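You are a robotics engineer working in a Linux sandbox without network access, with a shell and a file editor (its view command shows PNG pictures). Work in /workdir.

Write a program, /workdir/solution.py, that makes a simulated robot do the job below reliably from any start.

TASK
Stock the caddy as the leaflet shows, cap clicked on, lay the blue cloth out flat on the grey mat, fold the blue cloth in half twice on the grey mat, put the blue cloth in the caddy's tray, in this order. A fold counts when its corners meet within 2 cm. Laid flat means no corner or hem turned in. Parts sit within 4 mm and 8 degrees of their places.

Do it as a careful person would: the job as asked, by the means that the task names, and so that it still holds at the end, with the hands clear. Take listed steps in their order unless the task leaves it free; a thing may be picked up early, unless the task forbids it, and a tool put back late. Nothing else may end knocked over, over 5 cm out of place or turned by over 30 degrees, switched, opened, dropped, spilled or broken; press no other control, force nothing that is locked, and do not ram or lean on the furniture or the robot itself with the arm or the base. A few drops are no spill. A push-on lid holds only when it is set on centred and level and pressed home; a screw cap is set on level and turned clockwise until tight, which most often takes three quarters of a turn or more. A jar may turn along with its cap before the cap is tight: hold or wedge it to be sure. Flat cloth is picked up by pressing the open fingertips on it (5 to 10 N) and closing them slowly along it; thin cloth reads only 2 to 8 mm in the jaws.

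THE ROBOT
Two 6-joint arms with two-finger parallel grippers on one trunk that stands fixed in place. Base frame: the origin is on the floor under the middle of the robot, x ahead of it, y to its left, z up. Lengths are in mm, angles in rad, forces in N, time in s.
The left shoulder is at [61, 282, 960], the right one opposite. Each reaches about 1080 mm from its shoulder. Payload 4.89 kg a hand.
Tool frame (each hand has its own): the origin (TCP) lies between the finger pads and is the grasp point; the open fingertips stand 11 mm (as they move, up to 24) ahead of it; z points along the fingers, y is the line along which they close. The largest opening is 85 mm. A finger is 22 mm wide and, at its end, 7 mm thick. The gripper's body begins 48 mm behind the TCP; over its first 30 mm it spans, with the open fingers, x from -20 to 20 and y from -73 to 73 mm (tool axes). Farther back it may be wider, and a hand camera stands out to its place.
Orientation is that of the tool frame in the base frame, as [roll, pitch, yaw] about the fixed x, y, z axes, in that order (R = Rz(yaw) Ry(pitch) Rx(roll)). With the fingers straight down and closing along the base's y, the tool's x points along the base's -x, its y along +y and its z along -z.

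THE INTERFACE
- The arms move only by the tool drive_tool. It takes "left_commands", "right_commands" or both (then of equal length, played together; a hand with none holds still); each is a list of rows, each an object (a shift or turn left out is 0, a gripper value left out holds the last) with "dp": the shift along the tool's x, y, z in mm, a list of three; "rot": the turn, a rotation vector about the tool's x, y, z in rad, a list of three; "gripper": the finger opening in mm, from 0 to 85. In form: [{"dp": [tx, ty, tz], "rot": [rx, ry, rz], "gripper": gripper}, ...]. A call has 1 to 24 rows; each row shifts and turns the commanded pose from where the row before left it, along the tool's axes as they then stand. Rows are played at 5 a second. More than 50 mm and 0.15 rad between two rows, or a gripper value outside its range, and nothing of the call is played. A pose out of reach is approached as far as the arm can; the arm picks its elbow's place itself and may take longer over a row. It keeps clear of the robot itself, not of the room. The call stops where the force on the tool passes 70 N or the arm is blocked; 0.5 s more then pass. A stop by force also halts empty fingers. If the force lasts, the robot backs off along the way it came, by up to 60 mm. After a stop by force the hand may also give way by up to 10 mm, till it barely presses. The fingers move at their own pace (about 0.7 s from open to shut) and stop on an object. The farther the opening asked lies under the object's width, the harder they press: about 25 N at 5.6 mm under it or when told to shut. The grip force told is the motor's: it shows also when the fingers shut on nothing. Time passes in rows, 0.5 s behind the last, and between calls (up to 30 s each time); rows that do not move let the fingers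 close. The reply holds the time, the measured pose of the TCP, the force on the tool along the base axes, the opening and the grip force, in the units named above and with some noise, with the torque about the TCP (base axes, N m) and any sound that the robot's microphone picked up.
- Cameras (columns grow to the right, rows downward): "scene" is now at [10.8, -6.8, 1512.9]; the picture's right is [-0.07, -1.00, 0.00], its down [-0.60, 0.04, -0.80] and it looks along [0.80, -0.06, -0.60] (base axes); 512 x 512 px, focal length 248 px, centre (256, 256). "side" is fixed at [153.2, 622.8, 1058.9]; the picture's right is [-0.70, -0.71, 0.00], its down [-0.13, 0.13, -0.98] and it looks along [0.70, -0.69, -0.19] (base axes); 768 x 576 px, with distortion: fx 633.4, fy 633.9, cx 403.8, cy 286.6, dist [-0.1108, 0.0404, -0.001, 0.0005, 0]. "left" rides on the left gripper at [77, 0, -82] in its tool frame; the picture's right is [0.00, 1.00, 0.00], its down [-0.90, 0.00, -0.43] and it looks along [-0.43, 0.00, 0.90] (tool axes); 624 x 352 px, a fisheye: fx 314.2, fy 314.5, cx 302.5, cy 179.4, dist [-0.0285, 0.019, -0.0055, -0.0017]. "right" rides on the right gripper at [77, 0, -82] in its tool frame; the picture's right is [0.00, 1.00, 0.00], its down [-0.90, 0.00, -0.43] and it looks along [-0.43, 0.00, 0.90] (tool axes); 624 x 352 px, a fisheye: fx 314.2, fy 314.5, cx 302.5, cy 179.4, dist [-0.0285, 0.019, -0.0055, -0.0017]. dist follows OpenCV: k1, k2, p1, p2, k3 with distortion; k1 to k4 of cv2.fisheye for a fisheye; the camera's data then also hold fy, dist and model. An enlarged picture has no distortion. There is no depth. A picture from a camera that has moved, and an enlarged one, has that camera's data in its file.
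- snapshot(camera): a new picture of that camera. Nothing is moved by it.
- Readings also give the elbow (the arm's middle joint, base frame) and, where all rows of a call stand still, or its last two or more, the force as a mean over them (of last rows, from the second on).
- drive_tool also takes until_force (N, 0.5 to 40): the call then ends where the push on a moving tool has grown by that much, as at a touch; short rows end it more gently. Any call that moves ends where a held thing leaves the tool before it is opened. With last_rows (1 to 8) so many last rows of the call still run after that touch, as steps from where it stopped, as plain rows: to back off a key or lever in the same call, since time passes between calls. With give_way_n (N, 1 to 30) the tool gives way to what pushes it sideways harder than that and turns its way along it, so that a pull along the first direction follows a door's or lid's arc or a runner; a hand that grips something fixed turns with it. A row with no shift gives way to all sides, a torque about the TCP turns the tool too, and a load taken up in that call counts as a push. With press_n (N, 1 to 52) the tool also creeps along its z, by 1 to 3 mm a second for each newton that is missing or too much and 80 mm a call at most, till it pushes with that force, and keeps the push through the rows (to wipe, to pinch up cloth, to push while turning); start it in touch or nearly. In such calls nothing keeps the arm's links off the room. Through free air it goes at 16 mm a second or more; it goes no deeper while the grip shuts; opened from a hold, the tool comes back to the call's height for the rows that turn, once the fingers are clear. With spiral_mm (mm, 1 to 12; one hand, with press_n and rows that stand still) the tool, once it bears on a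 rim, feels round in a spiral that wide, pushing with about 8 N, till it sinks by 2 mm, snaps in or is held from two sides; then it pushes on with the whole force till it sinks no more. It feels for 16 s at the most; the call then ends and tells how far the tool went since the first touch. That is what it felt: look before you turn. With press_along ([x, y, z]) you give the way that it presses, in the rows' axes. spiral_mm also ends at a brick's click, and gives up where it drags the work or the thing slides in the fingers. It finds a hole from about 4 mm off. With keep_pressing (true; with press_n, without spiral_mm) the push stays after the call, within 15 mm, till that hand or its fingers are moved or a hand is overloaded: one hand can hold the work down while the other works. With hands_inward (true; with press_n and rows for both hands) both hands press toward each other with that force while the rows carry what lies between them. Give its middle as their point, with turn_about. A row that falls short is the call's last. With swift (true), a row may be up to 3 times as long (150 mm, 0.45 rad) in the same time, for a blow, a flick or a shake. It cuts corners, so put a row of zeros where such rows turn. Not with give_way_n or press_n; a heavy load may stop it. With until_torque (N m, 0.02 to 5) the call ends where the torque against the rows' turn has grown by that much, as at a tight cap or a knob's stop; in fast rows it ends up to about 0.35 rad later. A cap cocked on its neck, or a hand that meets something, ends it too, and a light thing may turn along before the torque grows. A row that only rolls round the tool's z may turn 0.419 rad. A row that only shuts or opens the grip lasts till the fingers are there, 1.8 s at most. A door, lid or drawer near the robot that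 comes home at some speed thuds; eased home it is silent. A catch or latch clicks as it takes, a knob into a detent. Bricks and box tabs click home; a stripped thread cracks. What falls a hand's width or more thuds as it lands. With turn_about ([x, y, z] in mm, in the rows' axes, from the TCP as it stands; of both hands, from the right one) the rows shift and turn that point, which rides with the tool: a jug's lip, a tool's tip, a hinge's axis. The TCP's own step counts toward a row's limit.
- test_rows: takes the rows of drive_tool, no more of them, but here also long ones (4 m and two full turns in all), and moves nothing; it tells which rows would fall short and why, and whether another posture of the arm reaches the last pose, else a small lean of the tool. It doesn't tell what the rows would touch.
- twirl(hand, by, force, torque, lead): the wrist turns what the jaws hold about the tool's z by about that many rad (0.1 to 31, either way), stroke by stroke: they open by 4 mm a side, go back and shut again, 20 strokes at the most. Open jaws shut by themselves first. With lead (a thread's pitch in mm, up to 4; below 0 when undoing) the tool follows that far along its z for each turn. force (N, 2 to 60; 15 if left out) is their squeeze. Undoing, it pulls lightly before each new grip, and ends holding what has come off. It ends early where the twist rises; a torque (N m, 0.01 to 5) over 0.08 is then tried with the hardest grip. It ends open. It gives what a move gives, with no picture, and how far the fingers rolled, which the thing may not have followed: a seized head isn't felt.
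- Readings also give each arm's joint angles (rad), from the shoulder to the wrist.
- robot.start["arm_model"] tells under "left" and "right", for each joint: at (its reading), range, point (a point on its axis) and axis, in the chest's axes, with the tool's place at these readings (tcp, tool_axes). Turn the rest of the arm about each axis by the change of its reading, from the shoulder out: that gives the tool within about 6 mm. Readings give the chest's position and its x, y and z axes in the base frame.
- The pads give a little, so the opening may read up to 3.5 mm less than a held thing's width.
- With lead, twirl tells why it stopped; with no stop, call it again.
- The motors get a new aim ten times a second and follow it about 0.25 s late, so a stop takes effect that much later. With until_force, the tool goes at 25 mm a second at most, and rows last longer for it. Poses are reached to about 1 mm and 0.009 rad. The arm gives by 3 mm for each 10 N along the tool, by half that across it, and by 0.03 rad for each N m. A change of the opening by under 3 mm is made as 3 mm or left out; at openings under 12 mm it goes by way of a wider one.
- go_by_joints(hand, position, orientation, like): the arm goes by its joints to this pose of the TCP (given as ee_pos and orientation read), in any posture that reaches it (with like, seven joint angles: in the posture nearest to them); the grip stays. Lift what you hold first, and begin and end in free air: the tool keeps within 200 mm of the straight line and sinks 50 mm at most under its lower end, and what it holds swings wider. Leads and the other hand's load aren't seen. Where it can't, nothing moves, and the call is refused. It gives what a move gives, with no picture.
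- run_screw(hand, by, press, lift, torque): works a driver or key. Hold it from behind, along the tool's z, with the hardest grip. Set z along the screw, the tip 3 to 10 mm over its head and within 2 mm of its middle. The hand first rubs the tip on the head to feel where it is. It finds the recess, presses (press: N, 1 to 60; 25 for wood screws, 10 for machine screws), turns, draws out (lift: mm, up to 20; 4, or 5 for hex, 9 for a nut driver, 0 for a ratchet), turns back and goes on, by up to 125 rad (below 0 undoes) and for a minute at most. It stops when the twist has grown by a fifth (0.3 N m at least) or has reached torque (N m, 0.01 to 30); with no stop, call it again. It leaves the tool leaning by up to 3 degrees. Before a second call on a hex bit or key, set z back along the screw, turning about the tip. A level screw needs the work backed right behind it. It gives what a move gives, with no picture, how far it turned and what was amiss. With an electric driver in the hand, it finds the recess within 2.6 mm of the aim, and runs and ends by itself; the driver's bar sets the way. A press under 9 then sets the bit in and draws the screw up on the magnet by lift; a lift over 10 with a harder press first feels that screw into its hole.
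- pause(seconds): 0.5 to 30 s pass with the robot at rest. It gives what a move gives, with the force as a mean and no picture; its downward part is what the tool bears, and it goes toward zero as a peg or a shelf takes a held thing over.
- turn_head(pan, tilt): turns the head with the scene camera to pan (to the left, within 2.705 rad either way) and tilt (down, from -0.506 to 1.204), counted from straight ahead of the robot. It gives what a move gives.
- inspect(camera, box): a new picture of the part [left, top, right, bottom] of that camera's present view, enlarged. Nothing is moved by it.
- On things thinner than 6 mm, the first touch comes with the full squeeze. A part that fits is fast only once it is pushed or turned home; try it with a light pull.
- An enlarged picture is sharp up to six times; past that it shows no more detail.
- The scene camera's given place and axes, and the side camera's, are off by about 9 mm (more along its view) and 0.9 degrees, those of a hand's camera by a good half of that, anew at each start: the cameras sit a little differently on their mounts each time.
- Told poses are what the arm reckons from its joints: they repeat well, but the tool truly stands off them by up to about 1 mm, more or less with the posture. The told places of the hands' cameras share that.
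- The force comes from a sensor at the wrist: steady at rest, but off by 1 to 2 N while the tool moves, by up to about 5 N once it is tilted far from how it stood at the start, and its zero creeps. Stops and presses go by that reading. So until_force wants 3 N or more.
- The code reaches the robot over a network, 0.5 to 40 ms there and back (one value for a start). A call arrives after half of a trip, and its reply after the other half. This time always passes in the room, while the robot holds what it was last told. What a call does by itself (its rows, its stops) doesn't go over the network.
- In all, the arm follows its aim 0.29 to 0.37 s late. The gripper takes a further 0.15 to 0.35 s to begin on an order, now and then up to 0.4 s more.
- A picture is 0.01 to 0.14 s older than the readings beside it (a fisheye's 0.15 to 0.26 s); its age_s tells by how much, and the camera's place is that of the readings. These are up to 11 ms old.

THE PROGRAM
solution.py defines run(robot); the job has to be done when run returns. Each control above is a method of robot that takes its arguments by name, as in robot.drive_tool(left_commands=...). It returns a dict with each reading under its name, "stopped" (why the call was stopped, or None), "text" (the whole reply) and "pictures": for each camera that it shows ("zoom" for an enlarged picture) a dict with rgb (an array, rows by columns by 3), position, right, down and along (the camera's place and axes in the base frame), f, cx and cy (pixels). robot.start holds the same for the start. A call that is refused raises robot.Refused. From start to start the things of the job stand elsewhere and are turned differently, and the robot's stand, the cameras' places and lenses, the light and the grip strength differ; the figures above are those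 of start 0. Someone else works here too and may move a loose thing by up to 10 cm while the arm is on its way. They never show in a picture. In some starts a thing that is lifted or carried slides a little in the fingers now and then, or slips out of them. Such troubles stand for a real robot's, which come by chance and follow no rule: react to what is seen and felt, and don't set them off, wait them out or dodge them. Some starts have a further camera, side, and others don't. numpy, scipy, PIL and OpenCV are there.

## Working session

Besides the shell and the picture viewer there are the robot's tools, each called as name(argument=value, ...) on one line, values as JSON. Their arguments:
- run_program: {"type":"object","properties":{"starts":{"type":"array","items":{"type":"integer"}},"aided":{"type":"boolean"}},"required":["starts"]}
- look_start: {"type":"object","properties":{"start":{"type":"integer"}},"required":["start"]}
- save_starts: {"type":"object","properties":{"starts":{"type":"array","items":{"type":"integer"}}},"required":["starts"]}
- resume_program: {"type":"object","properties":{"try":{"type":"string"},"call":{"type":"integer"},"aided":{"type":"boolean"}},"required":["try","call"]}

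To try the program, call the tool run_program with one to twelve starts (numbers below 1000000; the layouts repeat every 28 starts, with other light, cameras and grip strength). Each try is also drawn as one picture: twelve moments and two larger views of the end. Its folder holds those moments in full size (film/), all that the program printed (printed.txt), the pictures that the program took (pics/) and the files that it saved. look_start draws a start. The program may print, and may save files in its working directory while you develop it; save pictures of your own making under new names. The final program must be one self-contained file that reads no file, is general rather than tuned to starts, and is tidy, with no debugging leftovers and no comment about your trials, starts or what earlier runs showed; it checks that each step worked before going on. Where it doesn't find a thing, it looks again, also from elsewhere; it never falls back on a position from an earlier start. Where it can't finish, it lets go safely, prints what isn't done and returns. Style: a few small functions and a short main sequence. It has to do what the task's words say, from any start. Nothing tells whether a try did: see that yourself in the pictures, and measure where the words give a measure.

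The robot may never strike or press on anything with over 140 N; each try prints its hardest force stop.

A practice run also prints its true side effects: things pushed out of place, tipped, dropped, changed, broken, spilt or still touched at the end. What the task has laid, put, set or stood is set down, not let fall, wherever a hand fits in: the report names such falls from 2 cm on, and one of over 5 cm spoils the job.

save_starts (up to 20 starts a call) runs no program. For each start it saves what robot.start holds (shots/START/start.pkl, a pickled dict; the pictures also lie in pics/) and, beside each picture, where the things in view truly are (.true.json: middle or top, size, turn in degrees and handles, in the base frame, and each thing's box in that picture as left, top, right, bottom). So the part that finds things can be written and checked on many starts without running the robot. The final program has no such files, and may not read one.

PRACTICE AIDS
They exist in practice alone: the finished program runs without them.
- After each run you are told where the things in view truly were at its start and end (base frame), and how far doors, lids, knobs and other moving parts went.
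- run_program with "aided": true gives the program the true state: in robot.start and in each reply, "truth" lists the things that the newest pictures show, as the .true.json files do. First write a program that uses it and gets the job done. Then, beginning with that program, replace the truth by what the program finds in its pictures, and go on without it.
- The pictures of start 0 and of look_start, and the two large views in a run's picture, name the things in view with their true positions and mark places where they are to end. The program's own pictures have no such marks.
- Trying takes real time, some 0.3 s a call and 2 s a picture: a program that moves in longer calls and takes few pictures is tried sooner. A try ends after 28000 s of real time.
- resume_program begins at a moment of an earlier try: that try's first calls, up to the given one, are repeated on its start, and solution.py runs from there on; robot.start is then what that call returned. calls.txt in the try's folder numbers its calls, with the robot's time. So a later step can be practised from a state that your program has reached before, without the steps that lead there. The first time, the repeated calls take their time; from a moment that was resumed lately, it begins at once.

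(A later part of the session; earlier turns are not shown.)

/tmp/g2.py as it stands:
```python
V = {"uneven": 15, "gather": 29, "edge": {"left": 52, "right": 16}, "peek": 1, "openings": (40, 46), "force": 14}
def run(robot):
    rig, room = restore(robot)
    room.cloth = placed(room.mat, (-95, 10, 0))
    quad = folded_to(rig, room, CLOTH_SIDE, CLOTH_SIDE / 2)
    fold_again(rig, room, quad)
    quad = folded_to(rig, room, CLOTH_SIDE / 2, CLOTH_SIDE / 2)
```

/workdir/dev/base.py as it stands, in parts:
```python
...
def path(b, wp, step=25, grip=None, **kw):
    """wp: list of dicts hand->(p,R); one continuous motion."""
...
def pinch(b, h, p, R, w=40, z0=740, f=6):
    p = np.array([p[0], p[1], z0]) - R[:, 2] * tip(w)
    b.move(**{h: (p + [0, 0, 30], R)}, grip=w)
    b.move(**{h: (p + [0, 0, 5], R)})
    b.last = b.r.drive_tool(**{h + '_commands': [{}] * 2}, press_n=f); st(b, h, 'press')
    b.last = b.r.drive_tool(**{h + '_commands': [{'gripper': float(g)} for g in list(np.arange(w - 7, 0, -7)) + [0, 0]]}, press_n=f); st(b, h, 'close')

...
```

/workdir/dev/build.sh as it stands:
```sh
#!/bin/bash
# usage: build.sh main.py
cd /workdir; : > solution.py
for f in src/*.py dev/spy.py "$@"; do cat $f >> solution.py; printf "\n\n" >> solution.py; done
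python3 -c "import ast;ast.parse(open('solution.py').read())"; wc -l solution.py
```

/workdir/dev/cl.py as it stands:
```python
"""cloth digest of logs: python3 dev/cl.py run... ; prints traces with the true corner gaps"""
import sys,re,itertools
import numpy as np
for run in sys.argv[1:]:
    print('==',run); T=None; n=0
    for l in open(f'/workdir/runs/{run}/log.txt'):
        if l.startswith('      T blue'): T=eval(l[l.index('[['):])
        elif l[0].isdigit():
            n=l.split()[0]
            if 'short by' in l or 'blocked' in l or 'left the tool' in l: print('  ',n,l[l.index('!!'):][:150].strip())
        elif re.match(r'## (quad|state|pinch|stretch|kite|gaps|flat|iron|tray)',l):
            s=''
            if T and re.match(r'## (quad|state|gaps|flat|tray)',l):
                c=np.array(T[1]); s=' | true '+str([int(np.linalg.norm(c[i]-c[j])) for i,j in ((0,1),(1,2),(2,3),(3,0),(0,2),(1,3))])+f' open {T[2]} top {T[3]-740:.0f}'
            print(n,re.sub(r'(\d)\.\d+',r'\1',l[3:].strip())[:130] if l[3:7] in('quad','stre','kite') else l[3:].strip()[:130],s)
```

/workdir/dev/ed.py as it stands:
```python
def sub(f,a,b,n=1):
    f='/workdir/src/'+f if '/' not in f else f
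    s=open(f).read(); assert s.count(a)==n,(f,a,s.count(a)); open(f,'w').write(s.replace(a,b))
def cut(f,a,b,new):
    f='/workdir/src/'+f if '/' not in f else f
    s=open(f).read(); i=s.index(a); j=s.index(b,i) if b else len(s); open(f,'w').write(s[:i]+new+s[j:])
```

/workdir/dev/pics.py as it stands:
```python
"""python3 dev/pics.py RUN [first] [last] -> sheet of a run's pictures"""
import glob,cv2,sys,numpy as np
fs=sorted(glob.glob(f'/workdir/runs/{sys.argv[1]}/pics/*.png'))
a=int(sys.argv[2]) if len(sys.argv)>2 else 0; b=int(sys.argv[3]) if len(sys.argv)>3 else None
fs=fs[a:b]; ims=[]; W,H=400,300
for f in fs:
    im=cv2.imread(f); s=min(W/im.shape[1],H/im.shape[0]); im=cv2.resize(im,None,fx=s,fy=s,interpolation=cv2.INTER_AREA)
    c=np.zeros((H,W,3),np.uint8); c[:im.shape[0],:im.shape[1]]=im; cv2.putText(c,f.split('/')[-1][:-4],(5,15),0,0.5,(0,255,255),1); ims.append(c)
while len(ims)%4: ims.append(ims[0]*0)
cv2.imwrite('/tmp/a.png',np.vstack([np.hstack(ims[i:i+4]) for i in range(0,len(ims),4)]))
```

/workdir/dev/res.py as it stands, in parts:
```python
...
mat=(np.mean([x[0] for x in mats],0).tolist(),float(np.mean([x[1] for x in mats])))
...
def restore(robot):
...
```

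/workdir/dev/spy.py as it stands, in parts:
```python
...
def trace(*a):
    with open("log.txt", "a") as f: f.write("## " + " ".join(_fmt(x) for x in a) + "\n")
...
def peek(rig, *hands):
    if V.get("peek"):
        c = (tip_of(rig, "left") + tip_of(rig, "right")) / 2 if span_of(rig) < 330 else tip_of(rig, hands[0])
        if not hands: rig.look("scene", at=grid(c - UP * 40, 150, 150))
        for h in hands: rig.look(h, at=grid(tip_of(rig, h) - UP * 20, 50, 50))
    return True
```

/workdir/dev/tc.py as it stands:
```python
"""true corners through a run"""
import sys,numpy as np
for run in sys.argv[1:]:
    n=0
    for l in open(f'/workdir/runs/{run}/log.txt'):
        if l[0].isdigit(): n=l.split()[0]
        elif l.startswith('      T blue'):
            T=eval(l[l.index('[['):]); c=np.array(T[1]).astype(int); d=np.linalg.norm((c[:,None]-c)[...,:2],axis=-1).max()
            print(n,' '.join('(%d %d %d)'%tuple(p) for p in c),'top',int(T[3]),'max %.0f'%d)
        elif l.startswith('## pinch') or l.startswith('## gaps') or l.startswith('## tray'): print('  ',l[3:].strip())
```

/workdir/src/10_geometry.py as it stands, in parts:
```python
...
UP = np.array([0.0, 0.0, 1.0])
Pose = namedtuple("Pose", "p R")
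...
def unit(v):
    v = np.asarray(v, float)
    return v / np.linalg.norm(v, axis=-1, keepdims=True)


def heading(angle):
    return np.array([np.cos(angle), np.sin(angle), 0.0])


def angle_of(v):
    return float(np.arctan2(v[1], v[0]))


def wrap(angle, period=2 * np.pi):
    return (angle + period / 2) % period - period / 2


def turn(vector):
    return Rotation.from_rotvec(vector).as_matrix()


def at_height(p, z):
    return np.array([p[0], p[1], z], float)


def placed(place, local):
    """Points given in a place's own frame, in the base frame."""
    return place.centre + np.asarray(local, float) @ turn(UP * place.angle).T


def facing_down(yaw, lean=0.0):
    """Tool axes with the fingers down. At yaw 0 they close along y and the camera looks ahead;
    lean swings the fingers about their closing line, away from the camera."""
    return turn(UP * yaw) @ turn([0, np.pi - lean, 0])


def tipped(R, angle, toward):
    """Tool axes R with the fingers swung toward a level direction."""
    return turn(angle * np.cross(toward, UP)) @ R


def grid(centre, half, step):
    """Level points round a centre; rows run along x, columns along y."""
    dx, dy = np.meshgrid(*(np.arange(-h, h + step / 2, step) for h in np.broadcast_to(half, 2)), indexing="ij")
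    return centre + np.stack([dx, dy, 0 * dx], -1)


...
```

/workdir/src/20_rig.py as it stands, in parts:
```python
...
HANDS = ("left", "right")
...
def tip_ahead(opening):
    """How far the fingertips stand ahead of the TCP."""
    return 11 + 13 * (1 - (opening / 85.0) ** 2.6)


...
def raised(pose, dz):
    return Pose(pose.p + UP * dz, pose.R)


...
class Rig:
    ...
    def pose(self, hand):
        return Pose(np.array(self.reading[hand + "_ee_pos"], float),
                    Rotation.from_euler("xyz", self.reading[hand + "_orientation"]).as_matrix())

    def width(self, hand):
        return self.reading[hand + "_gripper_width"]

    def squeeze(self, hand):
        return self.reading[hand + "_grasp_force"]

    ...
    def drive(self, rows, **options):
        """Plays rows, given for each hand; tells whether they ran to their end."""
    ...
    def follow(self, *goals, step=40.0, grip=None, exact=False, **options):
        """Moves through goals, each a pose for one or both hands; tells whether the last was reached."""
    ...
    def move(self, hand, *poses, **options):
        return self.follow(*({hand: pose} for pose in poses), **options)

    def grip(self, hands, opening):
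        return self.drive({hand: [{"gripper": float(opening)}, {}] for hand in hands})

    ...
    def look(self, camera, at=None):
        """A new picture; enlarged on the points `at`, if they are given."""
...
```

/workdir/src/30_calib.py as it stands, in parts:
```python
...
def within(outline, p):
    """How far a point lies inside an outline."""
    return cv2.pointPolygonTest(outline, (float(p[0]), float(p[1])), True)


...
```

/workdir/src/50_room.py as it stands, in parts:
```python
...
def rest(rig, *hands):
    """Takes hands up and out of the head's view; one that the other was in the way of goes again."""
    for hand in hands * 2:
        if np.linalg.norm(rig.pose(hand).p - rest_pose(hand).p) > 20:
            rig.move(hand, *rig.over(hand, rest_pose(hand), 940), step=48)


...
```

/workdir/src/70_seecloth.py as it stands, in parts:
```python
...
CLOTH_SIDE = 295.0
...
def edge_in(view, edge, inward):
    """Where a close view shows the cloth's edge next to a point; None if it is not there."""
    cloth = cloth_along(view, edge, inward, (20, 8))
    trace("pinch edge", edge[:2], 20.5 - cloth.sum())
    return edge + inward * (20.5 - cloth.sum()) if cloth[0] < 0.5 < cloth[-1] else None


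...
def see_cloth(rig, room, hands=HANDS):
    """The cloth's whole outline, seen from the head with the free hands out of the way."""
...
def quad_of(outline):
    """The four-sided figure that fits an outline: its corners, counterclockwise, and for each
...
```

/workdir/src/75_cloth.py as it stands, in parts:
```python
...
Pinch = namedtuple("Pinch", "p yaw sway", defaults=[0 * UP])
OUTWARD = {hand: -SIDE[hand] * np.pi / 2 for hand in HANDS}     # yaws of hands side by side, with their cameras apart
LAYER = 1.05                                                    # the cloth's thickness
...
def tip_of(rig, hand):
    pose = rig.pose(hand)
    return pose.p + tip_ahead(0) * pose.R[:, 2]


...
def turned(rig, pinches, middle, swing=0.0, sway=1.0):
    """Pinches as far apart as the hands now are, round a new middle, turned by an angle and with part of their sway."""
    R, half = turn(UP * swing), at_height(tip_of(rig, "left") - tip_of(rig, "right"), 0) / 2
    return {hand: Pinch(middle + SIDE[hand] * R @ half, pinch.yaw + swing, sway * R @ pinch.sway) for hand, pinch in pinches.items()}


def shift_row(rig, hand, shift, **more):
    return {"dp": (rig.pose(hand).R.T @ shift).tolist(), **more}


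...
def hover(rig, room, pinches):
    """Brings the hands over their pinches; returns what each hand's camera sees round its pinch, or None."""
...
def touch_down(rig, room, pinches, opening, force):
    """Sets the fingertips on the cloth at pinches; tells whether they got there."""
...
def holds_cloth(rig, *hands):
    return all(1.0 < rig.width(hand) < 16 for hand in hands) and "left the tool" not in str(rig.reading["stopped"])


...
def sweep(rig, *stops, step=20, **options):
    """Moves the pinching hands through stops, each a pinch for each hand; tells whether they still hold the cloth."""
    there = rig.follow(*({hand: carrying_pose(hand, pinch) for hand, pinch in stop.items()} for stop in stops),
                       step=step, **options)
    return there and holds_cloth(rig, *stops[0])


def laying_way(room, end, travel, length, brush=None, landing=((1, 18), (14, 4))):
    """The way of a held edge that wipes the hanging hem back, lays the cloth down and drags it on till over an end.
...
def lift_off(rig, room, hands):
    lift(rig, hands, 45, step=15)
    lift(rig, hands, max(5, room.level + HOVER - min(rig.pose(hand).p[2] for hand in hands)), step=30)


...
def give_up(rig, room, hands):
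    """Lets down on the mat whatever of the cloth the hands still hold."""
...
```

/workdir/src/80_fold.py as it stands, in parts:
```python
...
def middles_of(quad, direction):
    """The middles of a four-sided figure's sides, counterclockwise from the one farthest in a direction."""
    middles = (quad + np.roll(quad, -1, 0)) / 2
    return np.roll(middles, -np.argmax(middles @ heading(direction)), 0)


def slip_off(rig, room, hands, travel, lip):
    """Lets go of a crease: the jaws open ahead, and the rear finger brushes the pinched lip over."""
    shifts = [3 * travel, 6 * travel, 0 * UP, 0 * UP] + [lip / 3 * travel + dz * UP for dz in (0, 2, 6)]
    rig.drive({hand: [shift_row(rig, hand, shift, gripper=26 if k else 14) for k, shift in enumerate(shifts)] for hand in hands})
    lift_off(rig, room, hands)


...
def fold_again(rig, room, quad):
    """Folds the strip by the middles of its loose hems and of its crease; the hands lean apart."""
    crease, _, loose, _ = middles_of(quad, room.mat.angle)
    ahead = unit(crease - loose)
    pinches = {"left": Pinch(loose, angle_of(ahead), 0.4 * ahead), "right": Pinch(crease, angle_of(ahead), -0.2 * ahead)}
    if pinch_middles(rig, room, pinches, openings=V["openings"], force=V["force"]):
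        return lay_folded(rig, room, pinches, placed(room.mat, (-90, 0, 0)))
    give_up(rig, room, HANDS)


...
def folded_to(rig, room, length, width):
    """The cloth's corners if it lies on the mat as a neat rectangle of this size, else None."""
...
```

View /tmp/a.png

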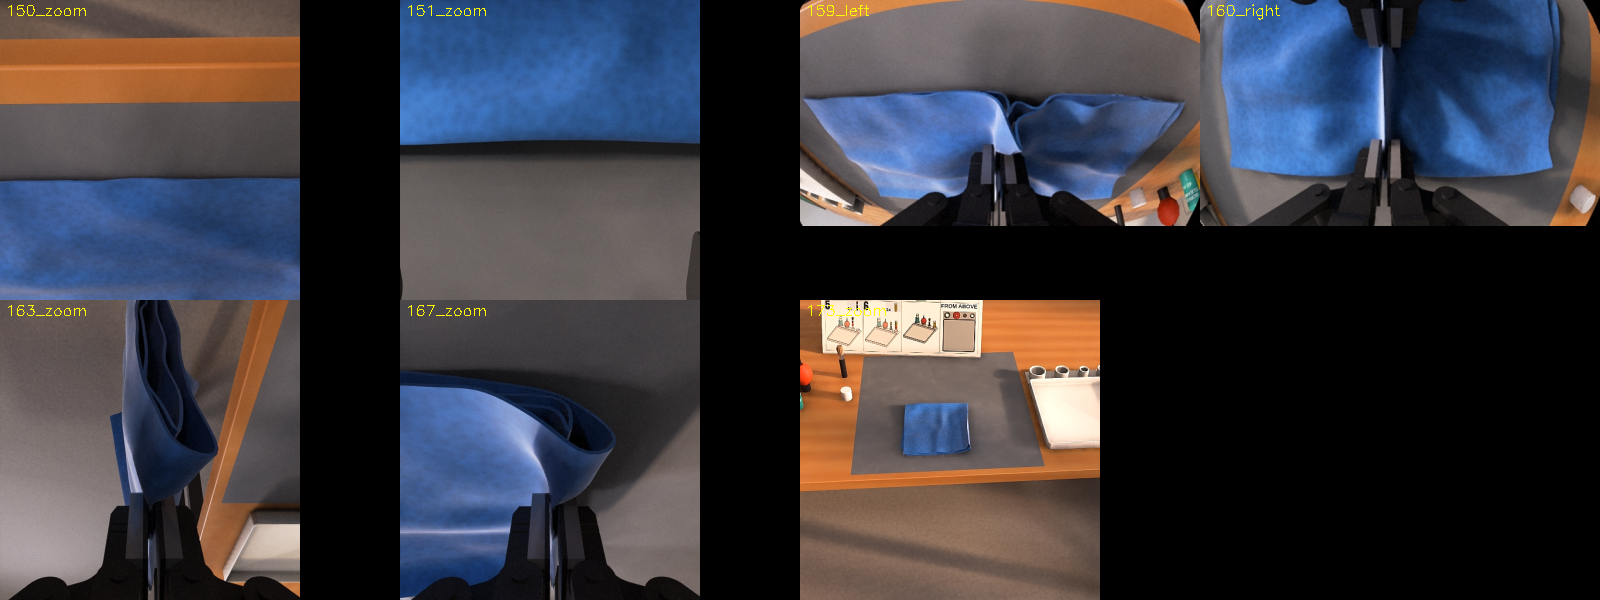

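```bash
cd /workdir; ls dev/old036 dev/old037 dev/old040; sed -n '/^def fold_again/,/^def folded_to/p' dev/old040/80_fold.py; for r in runs/03[3-9]* runs/04[0-7]*; do b=$(basename $r); python3 dev/cl.py $b | grep -E 'gaps|tray' | sed -n '2,3p' | sed "s/^/$b /" | sed 's/gaps.*| true/true/; s/tray.*| true/TRAY/' | cut -c1-100; done
```

```text
dev/old036:
00_head.py
10_geometry.py
20_rig.py
30_calib.py
40_parts.py
45_caddy.py
50_room.py
60_stock.py
70_seecloth.py
75_cloth.py
78_flat.py
80_fold.py

dev/old037:
70_seecloth.py
75_cloth.py
78_flat.py
80_fold.py

dev/old040:
70_seecloth.py
75_cloth.py
78_flat.py
80_fold.py
80_fold_pageturn.py
def fold_again(rig, room, quad):
    """Takes the strip by the middle of its right end and turns that half over like a page."""
    start, _, end, _ = middles_of(quad, room.mat.angle - np.pi / 2)
    travel = unit(end - start)
    if pinch_edge(rig, room, "left", start, travel, 2):
        start, end = start + 27 * travel, end - 25 * travel
        room.cloth = end - travel * 50
        arc = [Pinch(start + t * (end - start) + UP * (100 * np.sin(np.pi * t) + 7 * t), angle_of(travel) - np.pi / 2, -0.5 * t * travel)
               for t in np.linspace(0.2, 1, 9)]
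        if sweep(rig, *({"left": pinch} for pinch in arc), step=13):
            rig.grip(["left"], 16)
            there = rig.pose("left")
            rig.move("left", *(Pose(there.p + ahead * travel + up * UP, there.R) for ahead, up in ((25, 10), (40, 50))), step=8)
            return lift_off(rig, room, ["left"])
    give_up(rig, room, ["left"])


def folded_to(rig, room, length, width):
035_start5 43 true [26, 138, 145, 7, 145, 33] open 0.28 top 46
040_start10 194 true [293, 23, 294, 30, 311, 274] open 0.51 top 15
040_start12 198 true [16, 15, 26, 26, 18, 15] open 0.26 top 20
040_start12 217 TRAY [19, 12, 16, 22, 19, 6] open 0.26 top 24
040_start23 167 true [3, 291, 8, 287, 294, 284] open 0.48 top 19
040_start24 183 true [5, 5, 12, 15, 8, 10] open 0.25 top 36
040_start24 203 TRAY [6, 2, 12, 18, 6, 12] open 0.26 top 36
046_start24 42 true [14, 29, 19, 2, 20, 16] open 0.25 top 36
047_start13 154 true [9, 17, 104, 97, 12, 92] open 0.26 top 33
047_start13 171 TRAY [8, 13, 105, 102, 9, 96] open 0.25 top 30
047_start16 172 true [61, 42, 19, 3, 21, 58] open 0.25 top 25
047_start16 189 TRAY [55, 48, 8, 4, 7, 53] open 0.25 top 27
047_start24 132 true [126, 121, 9, 16, 15, 117] open 0.26 top 39
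047_start24 149 TRAY [125, 131, 14, 11, 16, 121] open 0.27 top 39
047_start5 132 true [137, 125, 11, 22, 13, 117] open 0.26 top 29
047_start5 148 TRAY [138, 133, 10, 16, 11, 125] open 0.26 top 32
```

```bash
cd /workdir; python3 - <<'E'
import sys; sys.path.insert(0,'dev')
from ed import *
sub('src/80_fold.py','''    pinches = {"left": Pinch(loose, angle_of(ahead), 0.4 * ahead), "right": Pinch(crease, angle_of(ahead), -0.2 * ahead)}
''','''    near, far = HANDS[::V["mirror"]]
    V["edge"] = {near: V["near"], far: 16}
    pinches = {near: Pinch(loose, angle_of(ahead), 0.4 * ahead), far: Pinch(crease, angle_of(ahead), -0.2 * ahead)}
''')
E
sed -i '1s/.*/V = {"uneven": 15, "gather": 29, "near": 20, "mirror": -1, "peek": 1, "openings": (40, 46), "force": 14}/' /tmp/g2.py; python3 dev/res.py 048_start16 /tmp/g2.py
```

```text
1695 solution.py
```

resume_program(try="048_start16", call=113, aided=true)

```text
start 16: the program ran to its end; ended at 292 s after 28 calls; force stops 0; side effects: none; picture: runs/058_start16/film.png
truly, at the start (base frame, mm): screen cleaner middle [837.0, 293.0, 786.0], turned -98.0 degrees; dust blower middle [898.0, 281.0, 796.0], turned -104.0 degrees; lens brush middle [944.0, 192.0, 787.0], turned -86.0 degrees; swab tube middle [871.0, 369.0, 781.0], turned -53.0 degrees; sprayer cap middle [862.0, 179.0, 753.0], turned -121.0 degrees; blue cloth middle [756.0, 256.0, 757.0], its own corners [[801.0, 354.0, 741.0], [755.0, 279.0, 741.0], [644.0, 172.0, 741.0], [820.0, 243.0, 741.0]], 21% lying open; grey mat top [825.0, -50.0, 740.0], turned -90.0 degrees; caddy's tray top [775.0, -372.0, 744.0], turned -90.0 degrees; screen care caddy middle [800.0, -372.0, 753.0], turned -90.0 degrees
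truly, at the end (base frame, mm): screen cleaner middle [837.0, 293.0, 786.0], turned -98.0 degrees; dust blower middle [898.0, 281.0, 796.0], turned -104.0 degrees; lens brush middle [944.0, 192.0, 787.0], turned -86.0 degrees; swab tube middle [871.0, 369.0, 781.0], turned -53.0 degrees; sprayer cap middle [862.0, 179.0, 753.0], turned -121.0 degrees; blue cloth middle [743.0, -57.0, 744.0], its own corners [[677.0, -130.0, 741.0], [669.0, -115.0, 743.0], [667.0, -126.0, 741.0], [682.0, -136.0, 745.0]], 27% lying open; grey mat top [825.0, -50.0, 740.0], turned -90.0 degrees; caddy's tray top [775.0, -372.0, 744.0], turned -90.0 degrees; screen care caddy middle [800.0, -372.0, 753.0], turned -90.0 degrees
```

```bash
cd /workdir; python3 dev/tc.py 058_start16; grep '!!' runs/058_start16/log.txt | cut -c1-300; python3 dev/pics.py 058_start16 4
```

```text
   gaps 1.071 [153.62 299.45 155.52 301.96] [1.33 2.46 2.73 4.63]
   pinch edge [663.76 -38.93] -0.500
   pinch edge [818.33 -40.18] 7.500
8 (663 -191 742) (667 -184 741) (668 112 741) (664 102 745) top 752 max 303
9 (663 -191 742) (667 -183 741) (668 112 741) (665 102 745) top 750 max 303
10 (663 -172 742) (667 -166 741) (671 97 741) (667 84 745) top 761 max 269
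11 (664 -174 742) (668 -168 741) (668 96 741) (665 83 745) top 760 max 270
   pinch {'right': (3.5, 42.8), 'left': (2.9, 43.1)}
   pinch uneven right [685.82 -38.87] 138.032 133.742 -4.290
   pinch uneven left [794.18 -40.48] 135.903 134.419 -1.484
14 (589 -100 757) (591 -90 754) (579 -92 753) (567 -96 772) top 907 max 25
15 (537 -123 756) (531 -114 752) (522 -123 751) (517 -135 769) top 905 max 25
16 (538 -123 756) (533 -114 752) (523 -123 751) (518 -135 769) top 905 max 26
17 (634 -132 741) (626 -117 743) (624 -128 741) (639 -138 745) top 799 max 25
18 (677 -130 741) (669 -115 743) (667 -126 741) (682 -136 745) top 767 max 25
20 (677 -130 741) (669 -115 743) (667 -126 741) (682 -136 745) top 763 max 25
   gaps 1.120 [158.34 164.17 145.99 160.33] [11.83 12.23  2.8   3.5 ]
```

View /tmp/a.png

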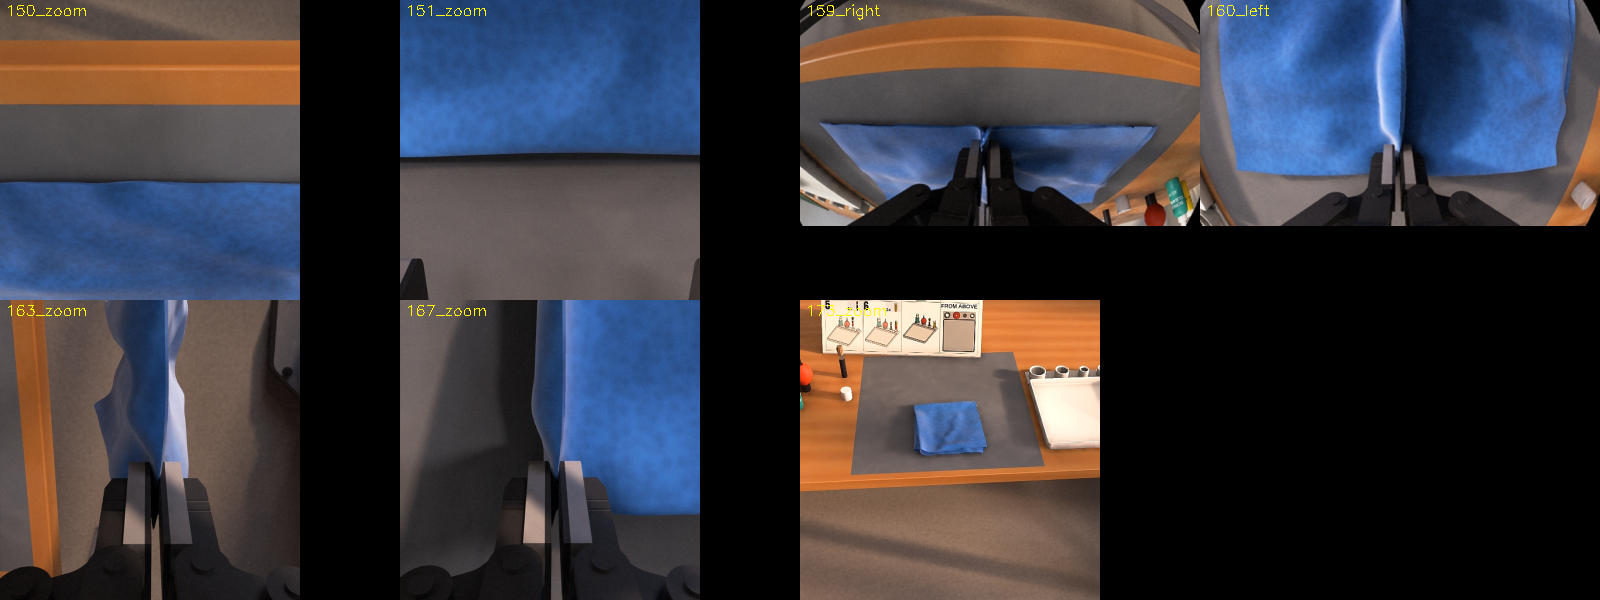

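```bash
cd /workdir; cat > /tmp/g3.py <<'E'
V = {"uneven": 15, "gather": 29, "near": 16, "mirror": 1, "peek": 1, "openings": (40, 46), "force": 14}
def lay_folded(rig, room, pinches, centre):
    travel, length, room.cloth = heading(room.mat.angle), CLOTH_SIDE / 2 - 15, centre
    swing = wrap(room.mat.angle + np.pi / 2 - angle_of(pinches["left"].p - pinches["right"].p))
    stops = laying_way(room, centre + travel * (length - CLOTH_SIDE / 4), travel, length, landing=[(-6, 9)])
    start = at_height(tip_of(rig, "left") + tip_of(rig, "right"), 2 * stops[0][2] + 10) / 2
    way = [turned(rig, pinches, start + t * (stops[0] - start), t * swing) for t in (0, 0.25, 0.5, 0.75, 1)]
    sweep(rig, *way, step=12); peek(rig, "left"); rig.look("scene", at=grid(tip_of(rig, "right") - UP * 90, 130, 130))
    # tilt both about the far hand's tip
    P = tip_of(rig, "right")
    def tilt(pose, a, dz): 
        R = turn(-a * travel); return Pose(P + UP * dz + R @ (pose.p - P), R @ pose.R)
    now = {h: rig.pose(h) for h in HANDS}
    rig.follow({h: tilt(now[h], 0.4, 50) for h in HANDS}, step=10); rig.look("scene", at=grid(tip_of(rig, "right") - UP * 90, 130, 130))
    rig.grip(["left"], 22)
    l = rig.pose("left"); rig.move("left", Pose(l.p - 60 * l.R[:, 2], l.R), step=10); rest(rig, "left")
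    rig.move("right", tilt(now["right"], 0.78, 70), step=8)
    rig.drive({"right": [{}] * 5})
    rig.look("scene", at=grid(tip_of(rig, "right") - UP * 90, 130, 130)); rig.look("right")
    R = rig.pose("right").R
    stops = laying_way(room, placed(room.mat, (5, 0, 0)), travel, 190, landing=[(-6, 12)])
    rig.move("right", *(Pose(p - 24 * R[:, 2], R) for p in stops), step=12)
    rig.look("right")
    slip_off(rig, room, ["right"], travel, 15)
def run(robot):
    rig, room = restore(robot)
    room.cloth = placed(room.mat, (-95, 10, 0))
    quad = folded_to(rig, room, CLOTH_SIDE, CLOTH_SIDE / 2)
    fold_again(rig, room, quad)
    quad = folded_to(rig, room, CLOTH_SIDE / 2, CLOTH_SIDE / 2)
E
python3 dev/res.py 048_start16 /tmp/g3.py
```

```text
1718 solution.py
```

resume_program(try="048_start16", call=113, aided=true)

```text
start 16: the program ran to its end; ended at 307 s after 37 calls; force stops 0; side effects: none; picture: runs/059_start16/film.png
truly, at the start (base frame, mm): screen cleaner middle [837.0, 293.0, 786.0], turned -98.0 degrees; dust blower middle [898.0, 281.0, 796.0], turned -104.0 degrees; lens brush middle [944.0, 192.0, 787.0], turned -86.0 degrees; swab tube middle [871.0, 369.0, 781.0], turned -53.0 degrees; sprayer cap middle [862.0, 179.0, 753.0], turned -121.0 degrees; blue cloth middle [756.0, 256.0, 757.0], its own corners [[801.0, 354.0, 741.0], [755.0, 279.0, 741.0], [644.0, 172.0, 741.0], [820.0, 243.0, 741.0]], 21% lying open; grey mat top [825.0, -50.0, 740.0], turned -90.0 degrees; caddy's tray top [775.0, -372.0, 744.0], turned -90.0 degrees; screen care caddy middle [800.0, -372.0, 753.0], turned -90.0 degrees
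truly, at the end (base frame, mm): screen cleaner middle [837.0, 293.0, 786.0], turned -98.0 degrees; dust blower middle [898.0, 281.0, 796.0], turned -104.0 degrees; lens brush middle [944.0, 192.0, 787.0], turned -86.0 degrees; swab tube middle [871.0, 369.0, 781.0], turned -53.0 degrees; sprayer cap middle [862.0, 179.0, 753.0], turned -121.0 degrees; blue cloth middle [756.0, -39.0, 745.0], its own corners [[658.0, -6.0, 744.0], [659.0, -32.0, 744.0], [656.0, -30.0, 743.0], [666.0, -6.0, 741.0]], 27% lying open; grey mat top [825.0, -50.0, 740.0], turned -90.0 degrees; caddy's tray top [775.0, -372.0, 744.0], turned -90.0 degrees; screen care caddy middle [800.0, -372.0, 753.0], turned -90.0 degrees
```

```bash
cd /workdir; python3 dev/tc.py 059_start16; grep '!!' runs/059_start16/log.txt | cut -c1-300; python3 dev/pics.py 059_start16 8
```

```text
   gaps 1.071 [153.62 299.45 155.52 301.96] [1.33 2.46 2.73 4.63]
   pinch edge [663.76 -38.93] -1.500
   pinch edge [818.33 -40.18] 9.324
8 (663 -191 742) (667 -184 741) (668 112 741) (664 102 745) top 752 max 303
9 (663 -191 742) (668 -183 741) (668 112 741) (665 102 745) top 750 max 303
10 (664 -174 742) (669 -169 741) (666 95 741) (663 81 745) top 762 max 269
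11 (662 -173 742) (668 -169 741) (666 95 741) (662 82 745) top 760 max 268
   pinch {'left': (4.0, 13.5), 'right': (3.5, 15.0)}
   pinch uneven left [680.99 -38.87] 134.323 136.581 2.258
   pinch uneven right [791.24 -39.28] 137.161 137.645 0.484
14 (582 -2 757) (591 -2 754) (590 5 752) (586 15 775) top 906 max 18
15 (524 23 753) (530 17 752) (536 22 750) (539 31 772) top 903 max 17
16 (526 23 753) (532 17 752) (538 22 750) (541 31 772) top 903 max 17
17 (527 23 753) (533 17 752) (539 22 750) (542 31 772) top 903 max 17
18 (521 -38 764) (528 -45 765) (535 -41 761) (538 -20 778) top 954 max 27
19 (521 -38 764) (527 -44 765) (534 -41 761) (538 -20 778) top 954 max 26
20 (536 -47 762) (544 -65 760) (551 -64 756) (556 -35 772) top 954 max 32
21 (538 -52 761) (547 -69 760) (554 -68 756) (556 -40 770) top 954 max 30
22 (540 -52 761) (548 -70 760) (554 -68 756) (558 -41 770) top 954 max 31
23 (530 -89 772) (531 -110 775) (539 -108 771) (550 -80 778) top 980 max 36
24 (531 -87 772) (533 -108 775) (541 -106 771) (550 -79 778) top 980 max 34
25 (531 -87 772) (533 -108 775) (542 -106 771) (550 -79 778) top 980 max 34
26 (531 -87 772) (534 -108 775) (542 -107 771) (551 -79 778) top 980 max 34
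27 (585 -22 676) (592 -45 676) (598 -44 671) (605 -18 678) top 848 max 30
28 (657 -7 742) (658 -32 744) (656 -31 742) (666 -6 741) top 787 max 27
29 (657 -6 742) (658 -32 744) (656 -31 742) (666 -6 741) top 787 max 27
30 (657 -6 742) (659 -32 744) (656 -30 743) (666 -6 741) top 779 max 27
31 (658 -6 744) (659 -32 744) (656 -30 743) (666 -6 741) top 772 max 27
   gaps 1.156 [155.6  158.36 151.77 175.1 ] [19.6   6.54  6.1   5.01]
28 299.5 drive right=16 r[825.4, -38.0, 788.2] F[-1.5, -1.3, 1.7] w3.5 g15.2 !!  |  {'right hand out of reach, approached as far as the arm can': 'row 14 (row 14: joint 3 at its end (1 is at the shoulder); short by 5.0 mm and 0.0 rad)'}
30 300.6 drive right=7 r[827.0, -39.9, 788.1] F[-0.8, -1.5, 1.6] w25.6 g0.1 !!  |  {'right hand out of reach, approached as far as the arm can': 'row 2 (row 2: joint 3 at its end (1 is at the shoulder); short by 7.0 mm and 0.0 rad)'}
```

View /tmp/a.png

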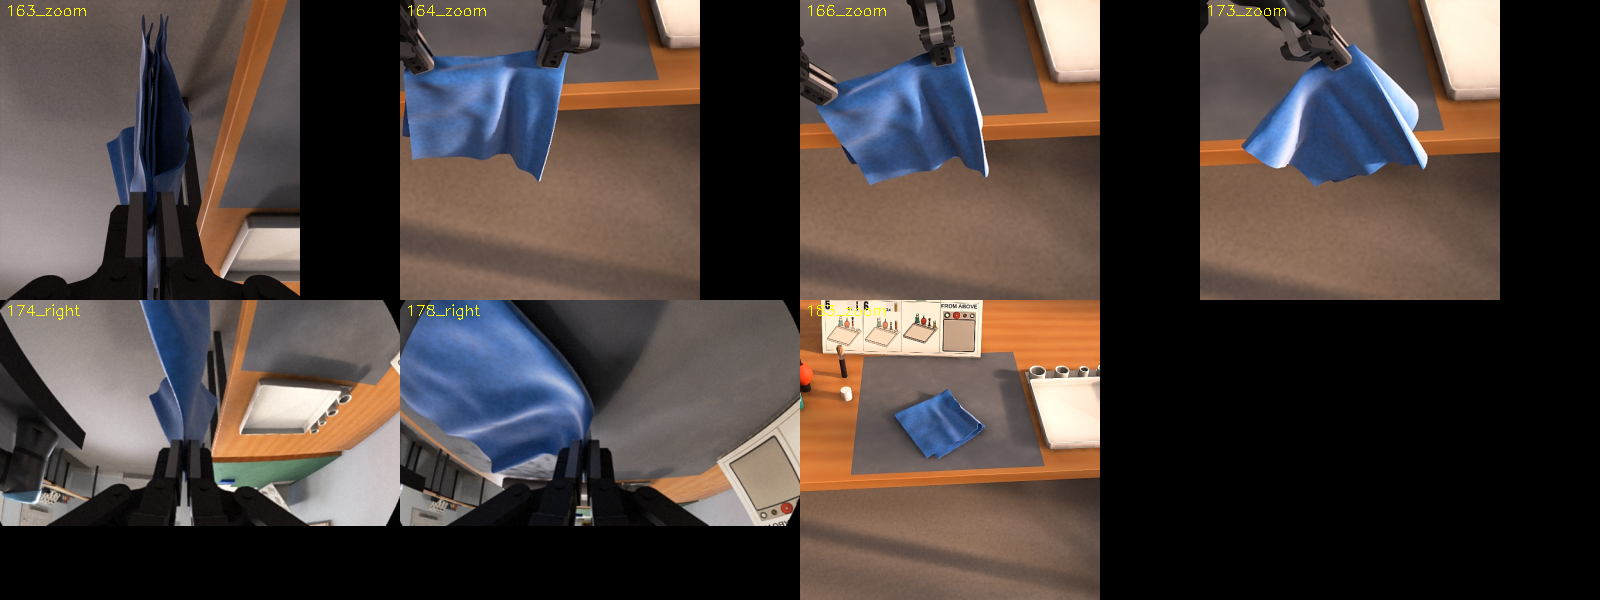

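```bash
cd /workdir; cat > /tmp/g3.py <<'E'
V = {"gather": 29, "peek": 1, "inset": 18, "lean": (0.3, -0.15), "end": 25, "sway": 0.5, "arc": 100, "force": 10}
def pinch_edges(rig, room, edges, inward, layers):
    gather, opening = V["gather"], 38
    pinches = {hand: edge._replace(p=edge.p + (gather - opening / 2) * inward, sway=edge.sway + layers * LAYER / (gather + 7) * inward) for hand, edge in edges.items()}
    views = hover(rig, room, pinches)
    for hand, edge in edges.items():
        seen = views and edge_in(views[hand], edge.p, inward)
        if seen is None:
            return False
        pinches[hand] = pinches[hand]._replace(p=pinches[hand].p + seen - edge.p)
    if not touch_down(rig, room, pinches, opening, V["force"]):
        return False
    rig.drive({hand: [row for g in np.linspace(opening, 0, 8)[1:-1]
                      for row in ({"gripper": float(g)}, shift_row(rig, hand, inward * opening / 14))] for hand in edges}, press_n=V["force"])
    rig.drive({hand: [{"gripper": 0}] + [{}] * 5 for hand in edges}, press_n=2)
    trace("pinch", {hand: (rig.width(hand), rig.squeeze(hand), tip_of(rig, hand)) for hand in edges})
    return holds_cloth(rig, *edges)

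def fold_again(rig, room, quad):
    quad = np.roll(quad, -np.argmax(quad @ heading(room.mat.angle + np.pi / 4)), 0)   # far left, near left, near right, far right
    ahead = unit(quad[0] - quad[1] + quad[3] - quad[2]); travel = np.cross(ahead, UP)
    starts = {"left": quad[1] + V["inset"] * ahead, "right": quad[0] - (V["inset"] + 6) * ahead}
    ends = {"left": quad[2] + V["inset"] * ahead, "right": quad[3] - (V["inset"] + 6) * ahead}
    edges = {hand: Pinch(starts[hand], angle_of(ahead), lean * ahead) for hand, lean in zip(HANDS, V["lean"])}
    if pinch_edges(rig, room, edges, travel, 2):
        peek(rig, "left", "right")
        tips = {hand: at_height(tip_of(rig, hand), room.level) for hand in HANDS}
        way = {hand: ((ends[hand] - tips[hand]) @ travel - V["end"]) * travel for hand in HANDS}
        arc = [{hand: Pinch(tips[hand] + t * way[hand] + UP * (V["arc"] * np.sin(np.pi * t) + 7 * t), edge.yaw, edge.sway - V["sway"] * t * travel) for hand, edge in edges.items()}
               for t in np.linspace(0.2, 1, 9)]
        room.cloth = quad.mean(0) + 75 * travel
        if sweep(rig, *arc[:4], step=13) and peek(rig, "left") and sweep(rig, *arc[4:], step=13):
            peek(rig, "left", "right")
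            rig.grip(HANDS, 16)
            peek(rig, "left")
            there = {hand: rig.pose(hand) for hand in HANDS}
            rig.follow(*({hand: Pose(there[hand].p + a * travel + up * UP, there[hand].R) for hand in HANDS} for a, up in ((25, 10), (40, 50))), step=8)
            peek(rig, "left")
            return lift_off(rig, room, HANDS)
    give_up(rig, room, HANDS)

def run(robot):
    rig, room = restore(robot)
    room.cloth = placed(room.mat, (-95, 10, 0))
    quad = folded_to(rig, room, CLOTH_SIDE, CLOTH_SIDE / 2)
    fold_again(rig, room, quad)
    quad = folded_to(rig, room, CLOTH_SIDE / 2, CLOTH_SIDE / 2)
E
python3 dev/res.py 048_start16 /tmp/g3.py
```

```text
1735 solution.py
```

resume_program(try="048_start16", call=113, aided=true)

```text
start 16: the program ran to its end; ended at 318 s after 28 calls; force stops 0; side effects: none; picture: runs/060_start16/film.png
truly, at the start (base frame, mm): screen cleaner middle [837.0, 293.0, 786.0], turned -98.0 degrees; dust blower middle [898.0, 281.0, 796.0], turned -104.0 degrees; lens brush middle [944.0, 192.0, 787.0], turned -86.0 degrees; swab tube middle [871.0, 369.0, 781.0], turned -53.0 degrees; sprayer cap middle [862.0, 179.0, 753.0], turned -121.0 degrees; blue cloth middle [756.0, 256.0, 757.0], its own corners [[801.0, 354.0, 741.0], [755.0, 279.0, 741.0], [644.0, 172.0, 741.0], [820.0, 243.0, 741.0]], 21% lying open; grey mat top [825.0, -50.0, 740.0], turned -90.0 degrees; caddy's tray top [775.0, -372.0, 744.0], turned -90.0 degrees; screen care caddy middle [800.0, -372.0, 753.0], turned -90.0 degrees
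truly, at the end (base frame, mm): screen cleaner middle [837.0, 293.0, 786.0], turned -98.0 degrees; dust blower middle [898.0, 281.0, 796.0], turned -104.0 degrees; lens brush middle [944.0, 192.0, 787.0], turned -86.0 degrees; swab tube middle [871.0, 369.0, 781.0], turned -53.0 degrees; sprayer cap middle [862.0, 179.0, 753.0], turned -121.0 degrees; blue cloth middle [776.0, -10.0, 744.0], its own corners [[680.0, 121.0, 741.0], [704.0, 132.0, 741.0], [730.0, -127.0, 750.0], [725.0, -169.0, 741.0]], 50% lying open; grey mat top [825.0, -50.0, 740.0], turned -90.0 degrees; caddy's tray top [775.0, -372.0, 744.0], turned -90.0 degrees; screen care caddy middle [800.0, -372.0, 753.0], turned -90.0 degrees
```

```bash
cd /workdir; python3 dev/tc.py 060_start16; grep '!!' runs/060_start16/log.txt | cut -c1-300; python3 dev/pics.py 060_start16 4
```

```text
   gaps 1.071 [153.97 299.46 155.41 302.04] [1.06 2.19 2.77 4.75]
   pinch edge [681.88 111.98] -0.029
   pinch edge [795.27 109.75] -0.500
9 (663 -191 742) (667 -184 741) (668 112 741) (665 102 744) top 753 max 303
10 (660 -187 742) (665 -180 741) (671 86 741) (668 86 764) top 764 max 273
11 (660 -187 742) (665 -180 741) (670 86 743) (666 86 765) top 766 max 273
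   pinch {'left': (2.9, 42.6, array([681.9 ,  85.05, 746.12])), 'right': (1.6, 42.8, array([800.  ,  85.46, 744.66]))}
12 (660 -187 742) (665 -180 741) (669 85 742) (665 86 764) top 765 max 273
13 (660 -187 742) (665 -180 741) (669 86 743) (666 87 765) top 766 max 274
14 (660 -187 742) (665 -180 741) (677 -34 850) (675 -40 871) top 871 max 154
   pinch give up ['left', 'right']
15 (690 160 741) (714 172 741) (729 88 948) (732 96 970) top 970 max 85
16 (680 121 741) (704 132 741) (728 -114 748) (731 -105 769) top 769 max 247
17 (680 121 741) (704 132 741) (728 -114 747) (731 -105 769) top 769 max 247
18 (680 121 741) (704 132 741) (729 -112 744) (726 -116 776) top 776 max 249
19 (680 121 741) (704 132 741) (730 -127 750) (725 -169 741) top 766 max 302
   gaps 2.147 [303.82 147.01 293.8  167.57] [ 9.2   4.09 16.74  5.08]
6 253.1 drive left=4 right=4 l[672.3, 98.2, 812.5] F[-3.5, 2.2, -1.5] w37.6 g0.0 r[792.8, 101.9, 814.8] F[4.1, -2.6, 3.2] w37.6 g0.0 !!  |  {'right hand out of reach, approached as far as the arm can': 'row 1 (row 1: the arm would meet the other arm; short by 6.0 mm and 0.017 rad)'}
```

View /tmp/a.png

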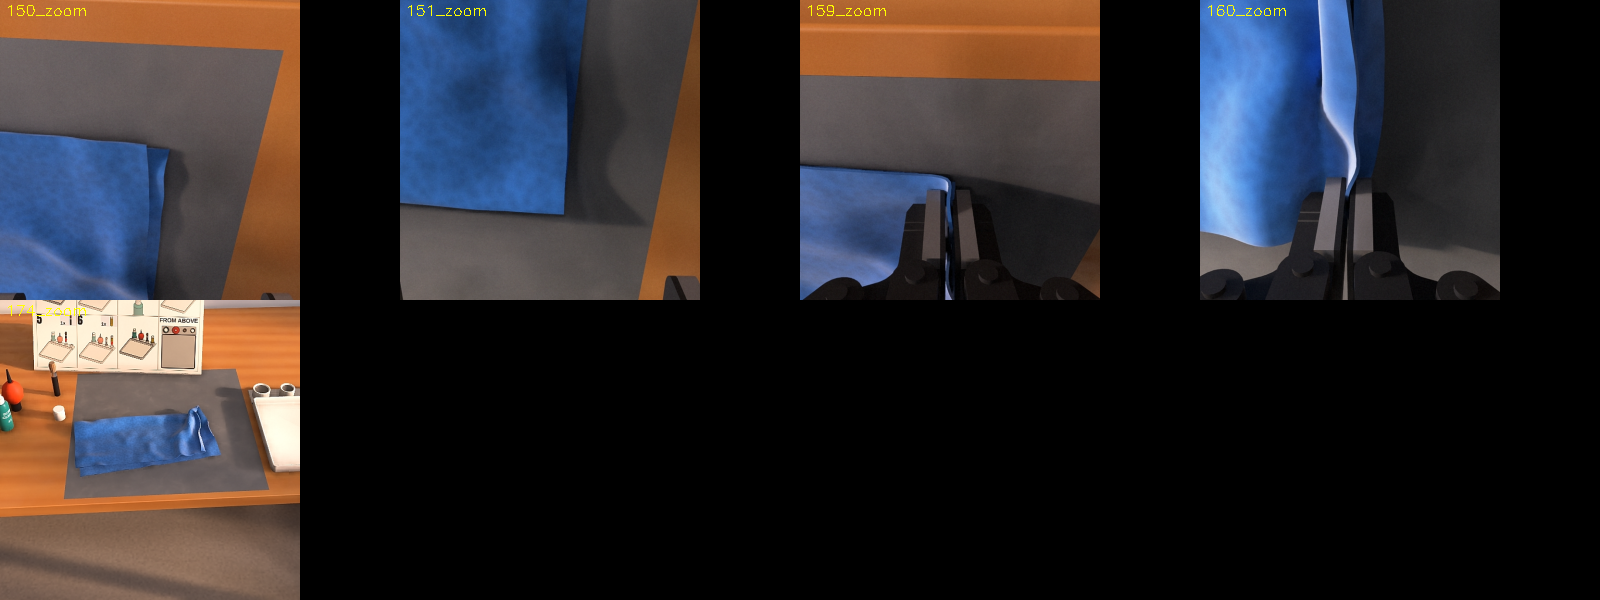

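```bash
cd /workdir; sed -n '/^def find_table/,/^def /p;/^def within/,/^$/p' src/30_calib.py; cat > /tmp/g3.py <<'E'
V = {"peek": 1, "over": 30, "tilt": 1.0, "lean": 0.25, "inset": 18, "end": 0, "arc": 0.8, "force": 4}
def table_edge(room, p):
    ahead = heading(room.mat.angle)
    return at_height(p - ahead * next(b for b in np.arange(0, 600, 0.5) if within(room.table, p - ahead * b) < 0), room.level)

def slide(rig, room, pinches, start, end, swing):
    """Presses the shut fingertips on the cloth and slides it, so that a point goes from a start to an end, turning it."""
    def stop(t):
        R = turn(UP * swing * t)
        return {hand: Pinch(start + t * (end - start) + R @ (pinch.p - start), pinch.yaw + swing * t, R @ pinch.sway) for hand, pinch in pinches.items()}
    if hover(rig, room, pinches) and touch_down(rig, room, pinches, 0, V["force"]):
        now = {hand: rig.pose(hand) for hand in pinches}
        def at(t):
            R = turn(UP * swing * t)
            return {hand: Pose(start + t * (end - start) + R @ (pose.p - start), R @ pose.R) for hand, pose in now.items()}
        rig.follow(*(at(t) for t in np.linspace(0, 1, 13)[1:]), step=16, press_n=V["force"])
    lift_off(rig, room, HANDS)

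def edge_pose(hand, tip, ahead, tilt, opening, lean):
    R = tipped(facing_down(OUTWARD[hand] + angle_of(ahead), lean), tilt, ahead)
    return Pose(tip - tip_ahead(opening) * R[:, 2], R)

def fold_again(rig, room, quad):
    crease, left, loose, right = middles_of(quad, room.mat.angle)
    along, centre, length = unit(left - right), quad.mean(0), np.linalg.norm(left - right)
    ahead = heading(room.mat.angle)
    edge = table_edge(room, placed(room.mat, (0, 15, 0)))
    trace("pinch table edge", edge)
    pinches = {"left": Pinch(left - 40 * along, -0.8), "right": Pinch(right + 42 * along, np.pi / 2, 0.25 * along)}
    slide(rig, room, pinches, centre, edge + ahead * (length / 2 - V["over"]), wrap(room.mat.angle - angle_of(along)))
    quad, _ = quad_of(see_cloth(rig, room))
    quad = np.roll(quad, -np.argmax(quad @ heading(room.mat.angle + np.pi / 4)), 0)   # far left, near left, near right, far right
    trace("pinch quad", quad[:, :2].ravel())
    ahead = unit(quad[0] - quad[1] + quad[3] - quad[2]); side = np.cross(UP, ahead)
    ends = {"left": quad[0] - V["inset"] * side, "right": quad[3] + V["inset"] * side}
    tips = {hand: table_edge(room, end) - 3 * ahead + 7 * UP for hand, end in ends.items()}
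    def poses(back, opening): 
        ps = {hand: edge_pose(hand, tips[hand], ahead, V["tilt"], opening, V["lean"]) for hand in HANDS}
        return {hand: Pose(p.p - back * p.R[:, 2], p.R) for hand, p in ps.items()}
    rig.follow({h: raised(p, 120) for h, p in poses(50, 66).items()}, poses(50, 66), grip=66, exact=True)
    peek(rig, "left", "right")
    rig.follow(poses(0, 66), step=12, exact=True)
    peek(rig, "left", "right")
    rig.drive({hand: [{"gripper": float(g), "dp": [0, 0, tip_ahead(a) - tip_ahead(g)]} for a, g in zip((66, 50, 35, 20, 8, 0, 0), (50, 35, 20, 8, 0, 0, 0))] for hand in HANDS})
    trace("pinch", {hand: (rig.width(hand), rig.squeeze(hand), tip_of(rig, hand)) for hand in HANDS})
    peek(rig, "left", "right")
    D = {hand: (ends[hand] - tips[hand]) @ ahead for hand in HANDS}
    way = {hand: 2 * D[hand] - length + V["end"] for hand in HANDS}
    trace("pinch lip", {h: length - D[h] for h in HANDS})
    arc = [{hand: edge_pose(hand, tips[hand] + way[hand] / 2 * ((1 - np.cos(np.pi * t)) * ahead + V["arc"] * np.sin(np.pi * t) * UP) + 5 * t * UP, ahead, V["tilt"] * max(0, 1 - 1.6 * t), 0, V["lean"]) for hand in HANDS}
           for t in np.linspace(0, 1, 13)[1:]]
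    rig.follow(*arc[:6], step=14); peek(rig, "left")
    rig.follow(*arc[6:], step=14); peek(rig, "left", "right")
    room.cloth = (quad[0] + quad[3]) / 2 - 75 * ahead
    slip_off(rig, room, HANDS, ahead, 24)
    rig.look("left"); rig.look("right")

def run(robot):
    rig, room = restore(robot)
    room.cloth = placed(room.mat, (-95, 10, 0))
    quad = folded_to(rig, room, CLOTH_SIDE, CLOTH_SIDE / 2)
    fold_again(rig, room, quad)
    quad = folded_to(rig, room, CLOTH_SIDE / 2, CLOTH_SIDE / 2)
E
python3 dev/res.py 048_start16 /tmp/g3.py
```

```text
def find_table(view, level):
    """The outline of the wooden top in the head's picture."""
    points = grid(np.array([900.0, 0.0, level]), (600, 900), 4)
    wood = largest(ndimage.binary_closing(opened(warmth(view.sample(points)) > 0.17, 3), iterations=6))
    return cv2.convexHull(points[wood][:, :2].astype(np.float32)) if wood.sum() > 1000 else None


def within(outline, p):
def within(outline, p):
    """How far a point lies inside an outline."""
    return cv2.pointPolygonTest(outline, (float(p[0]), float(p[1])), True)

1751 solution.py
```

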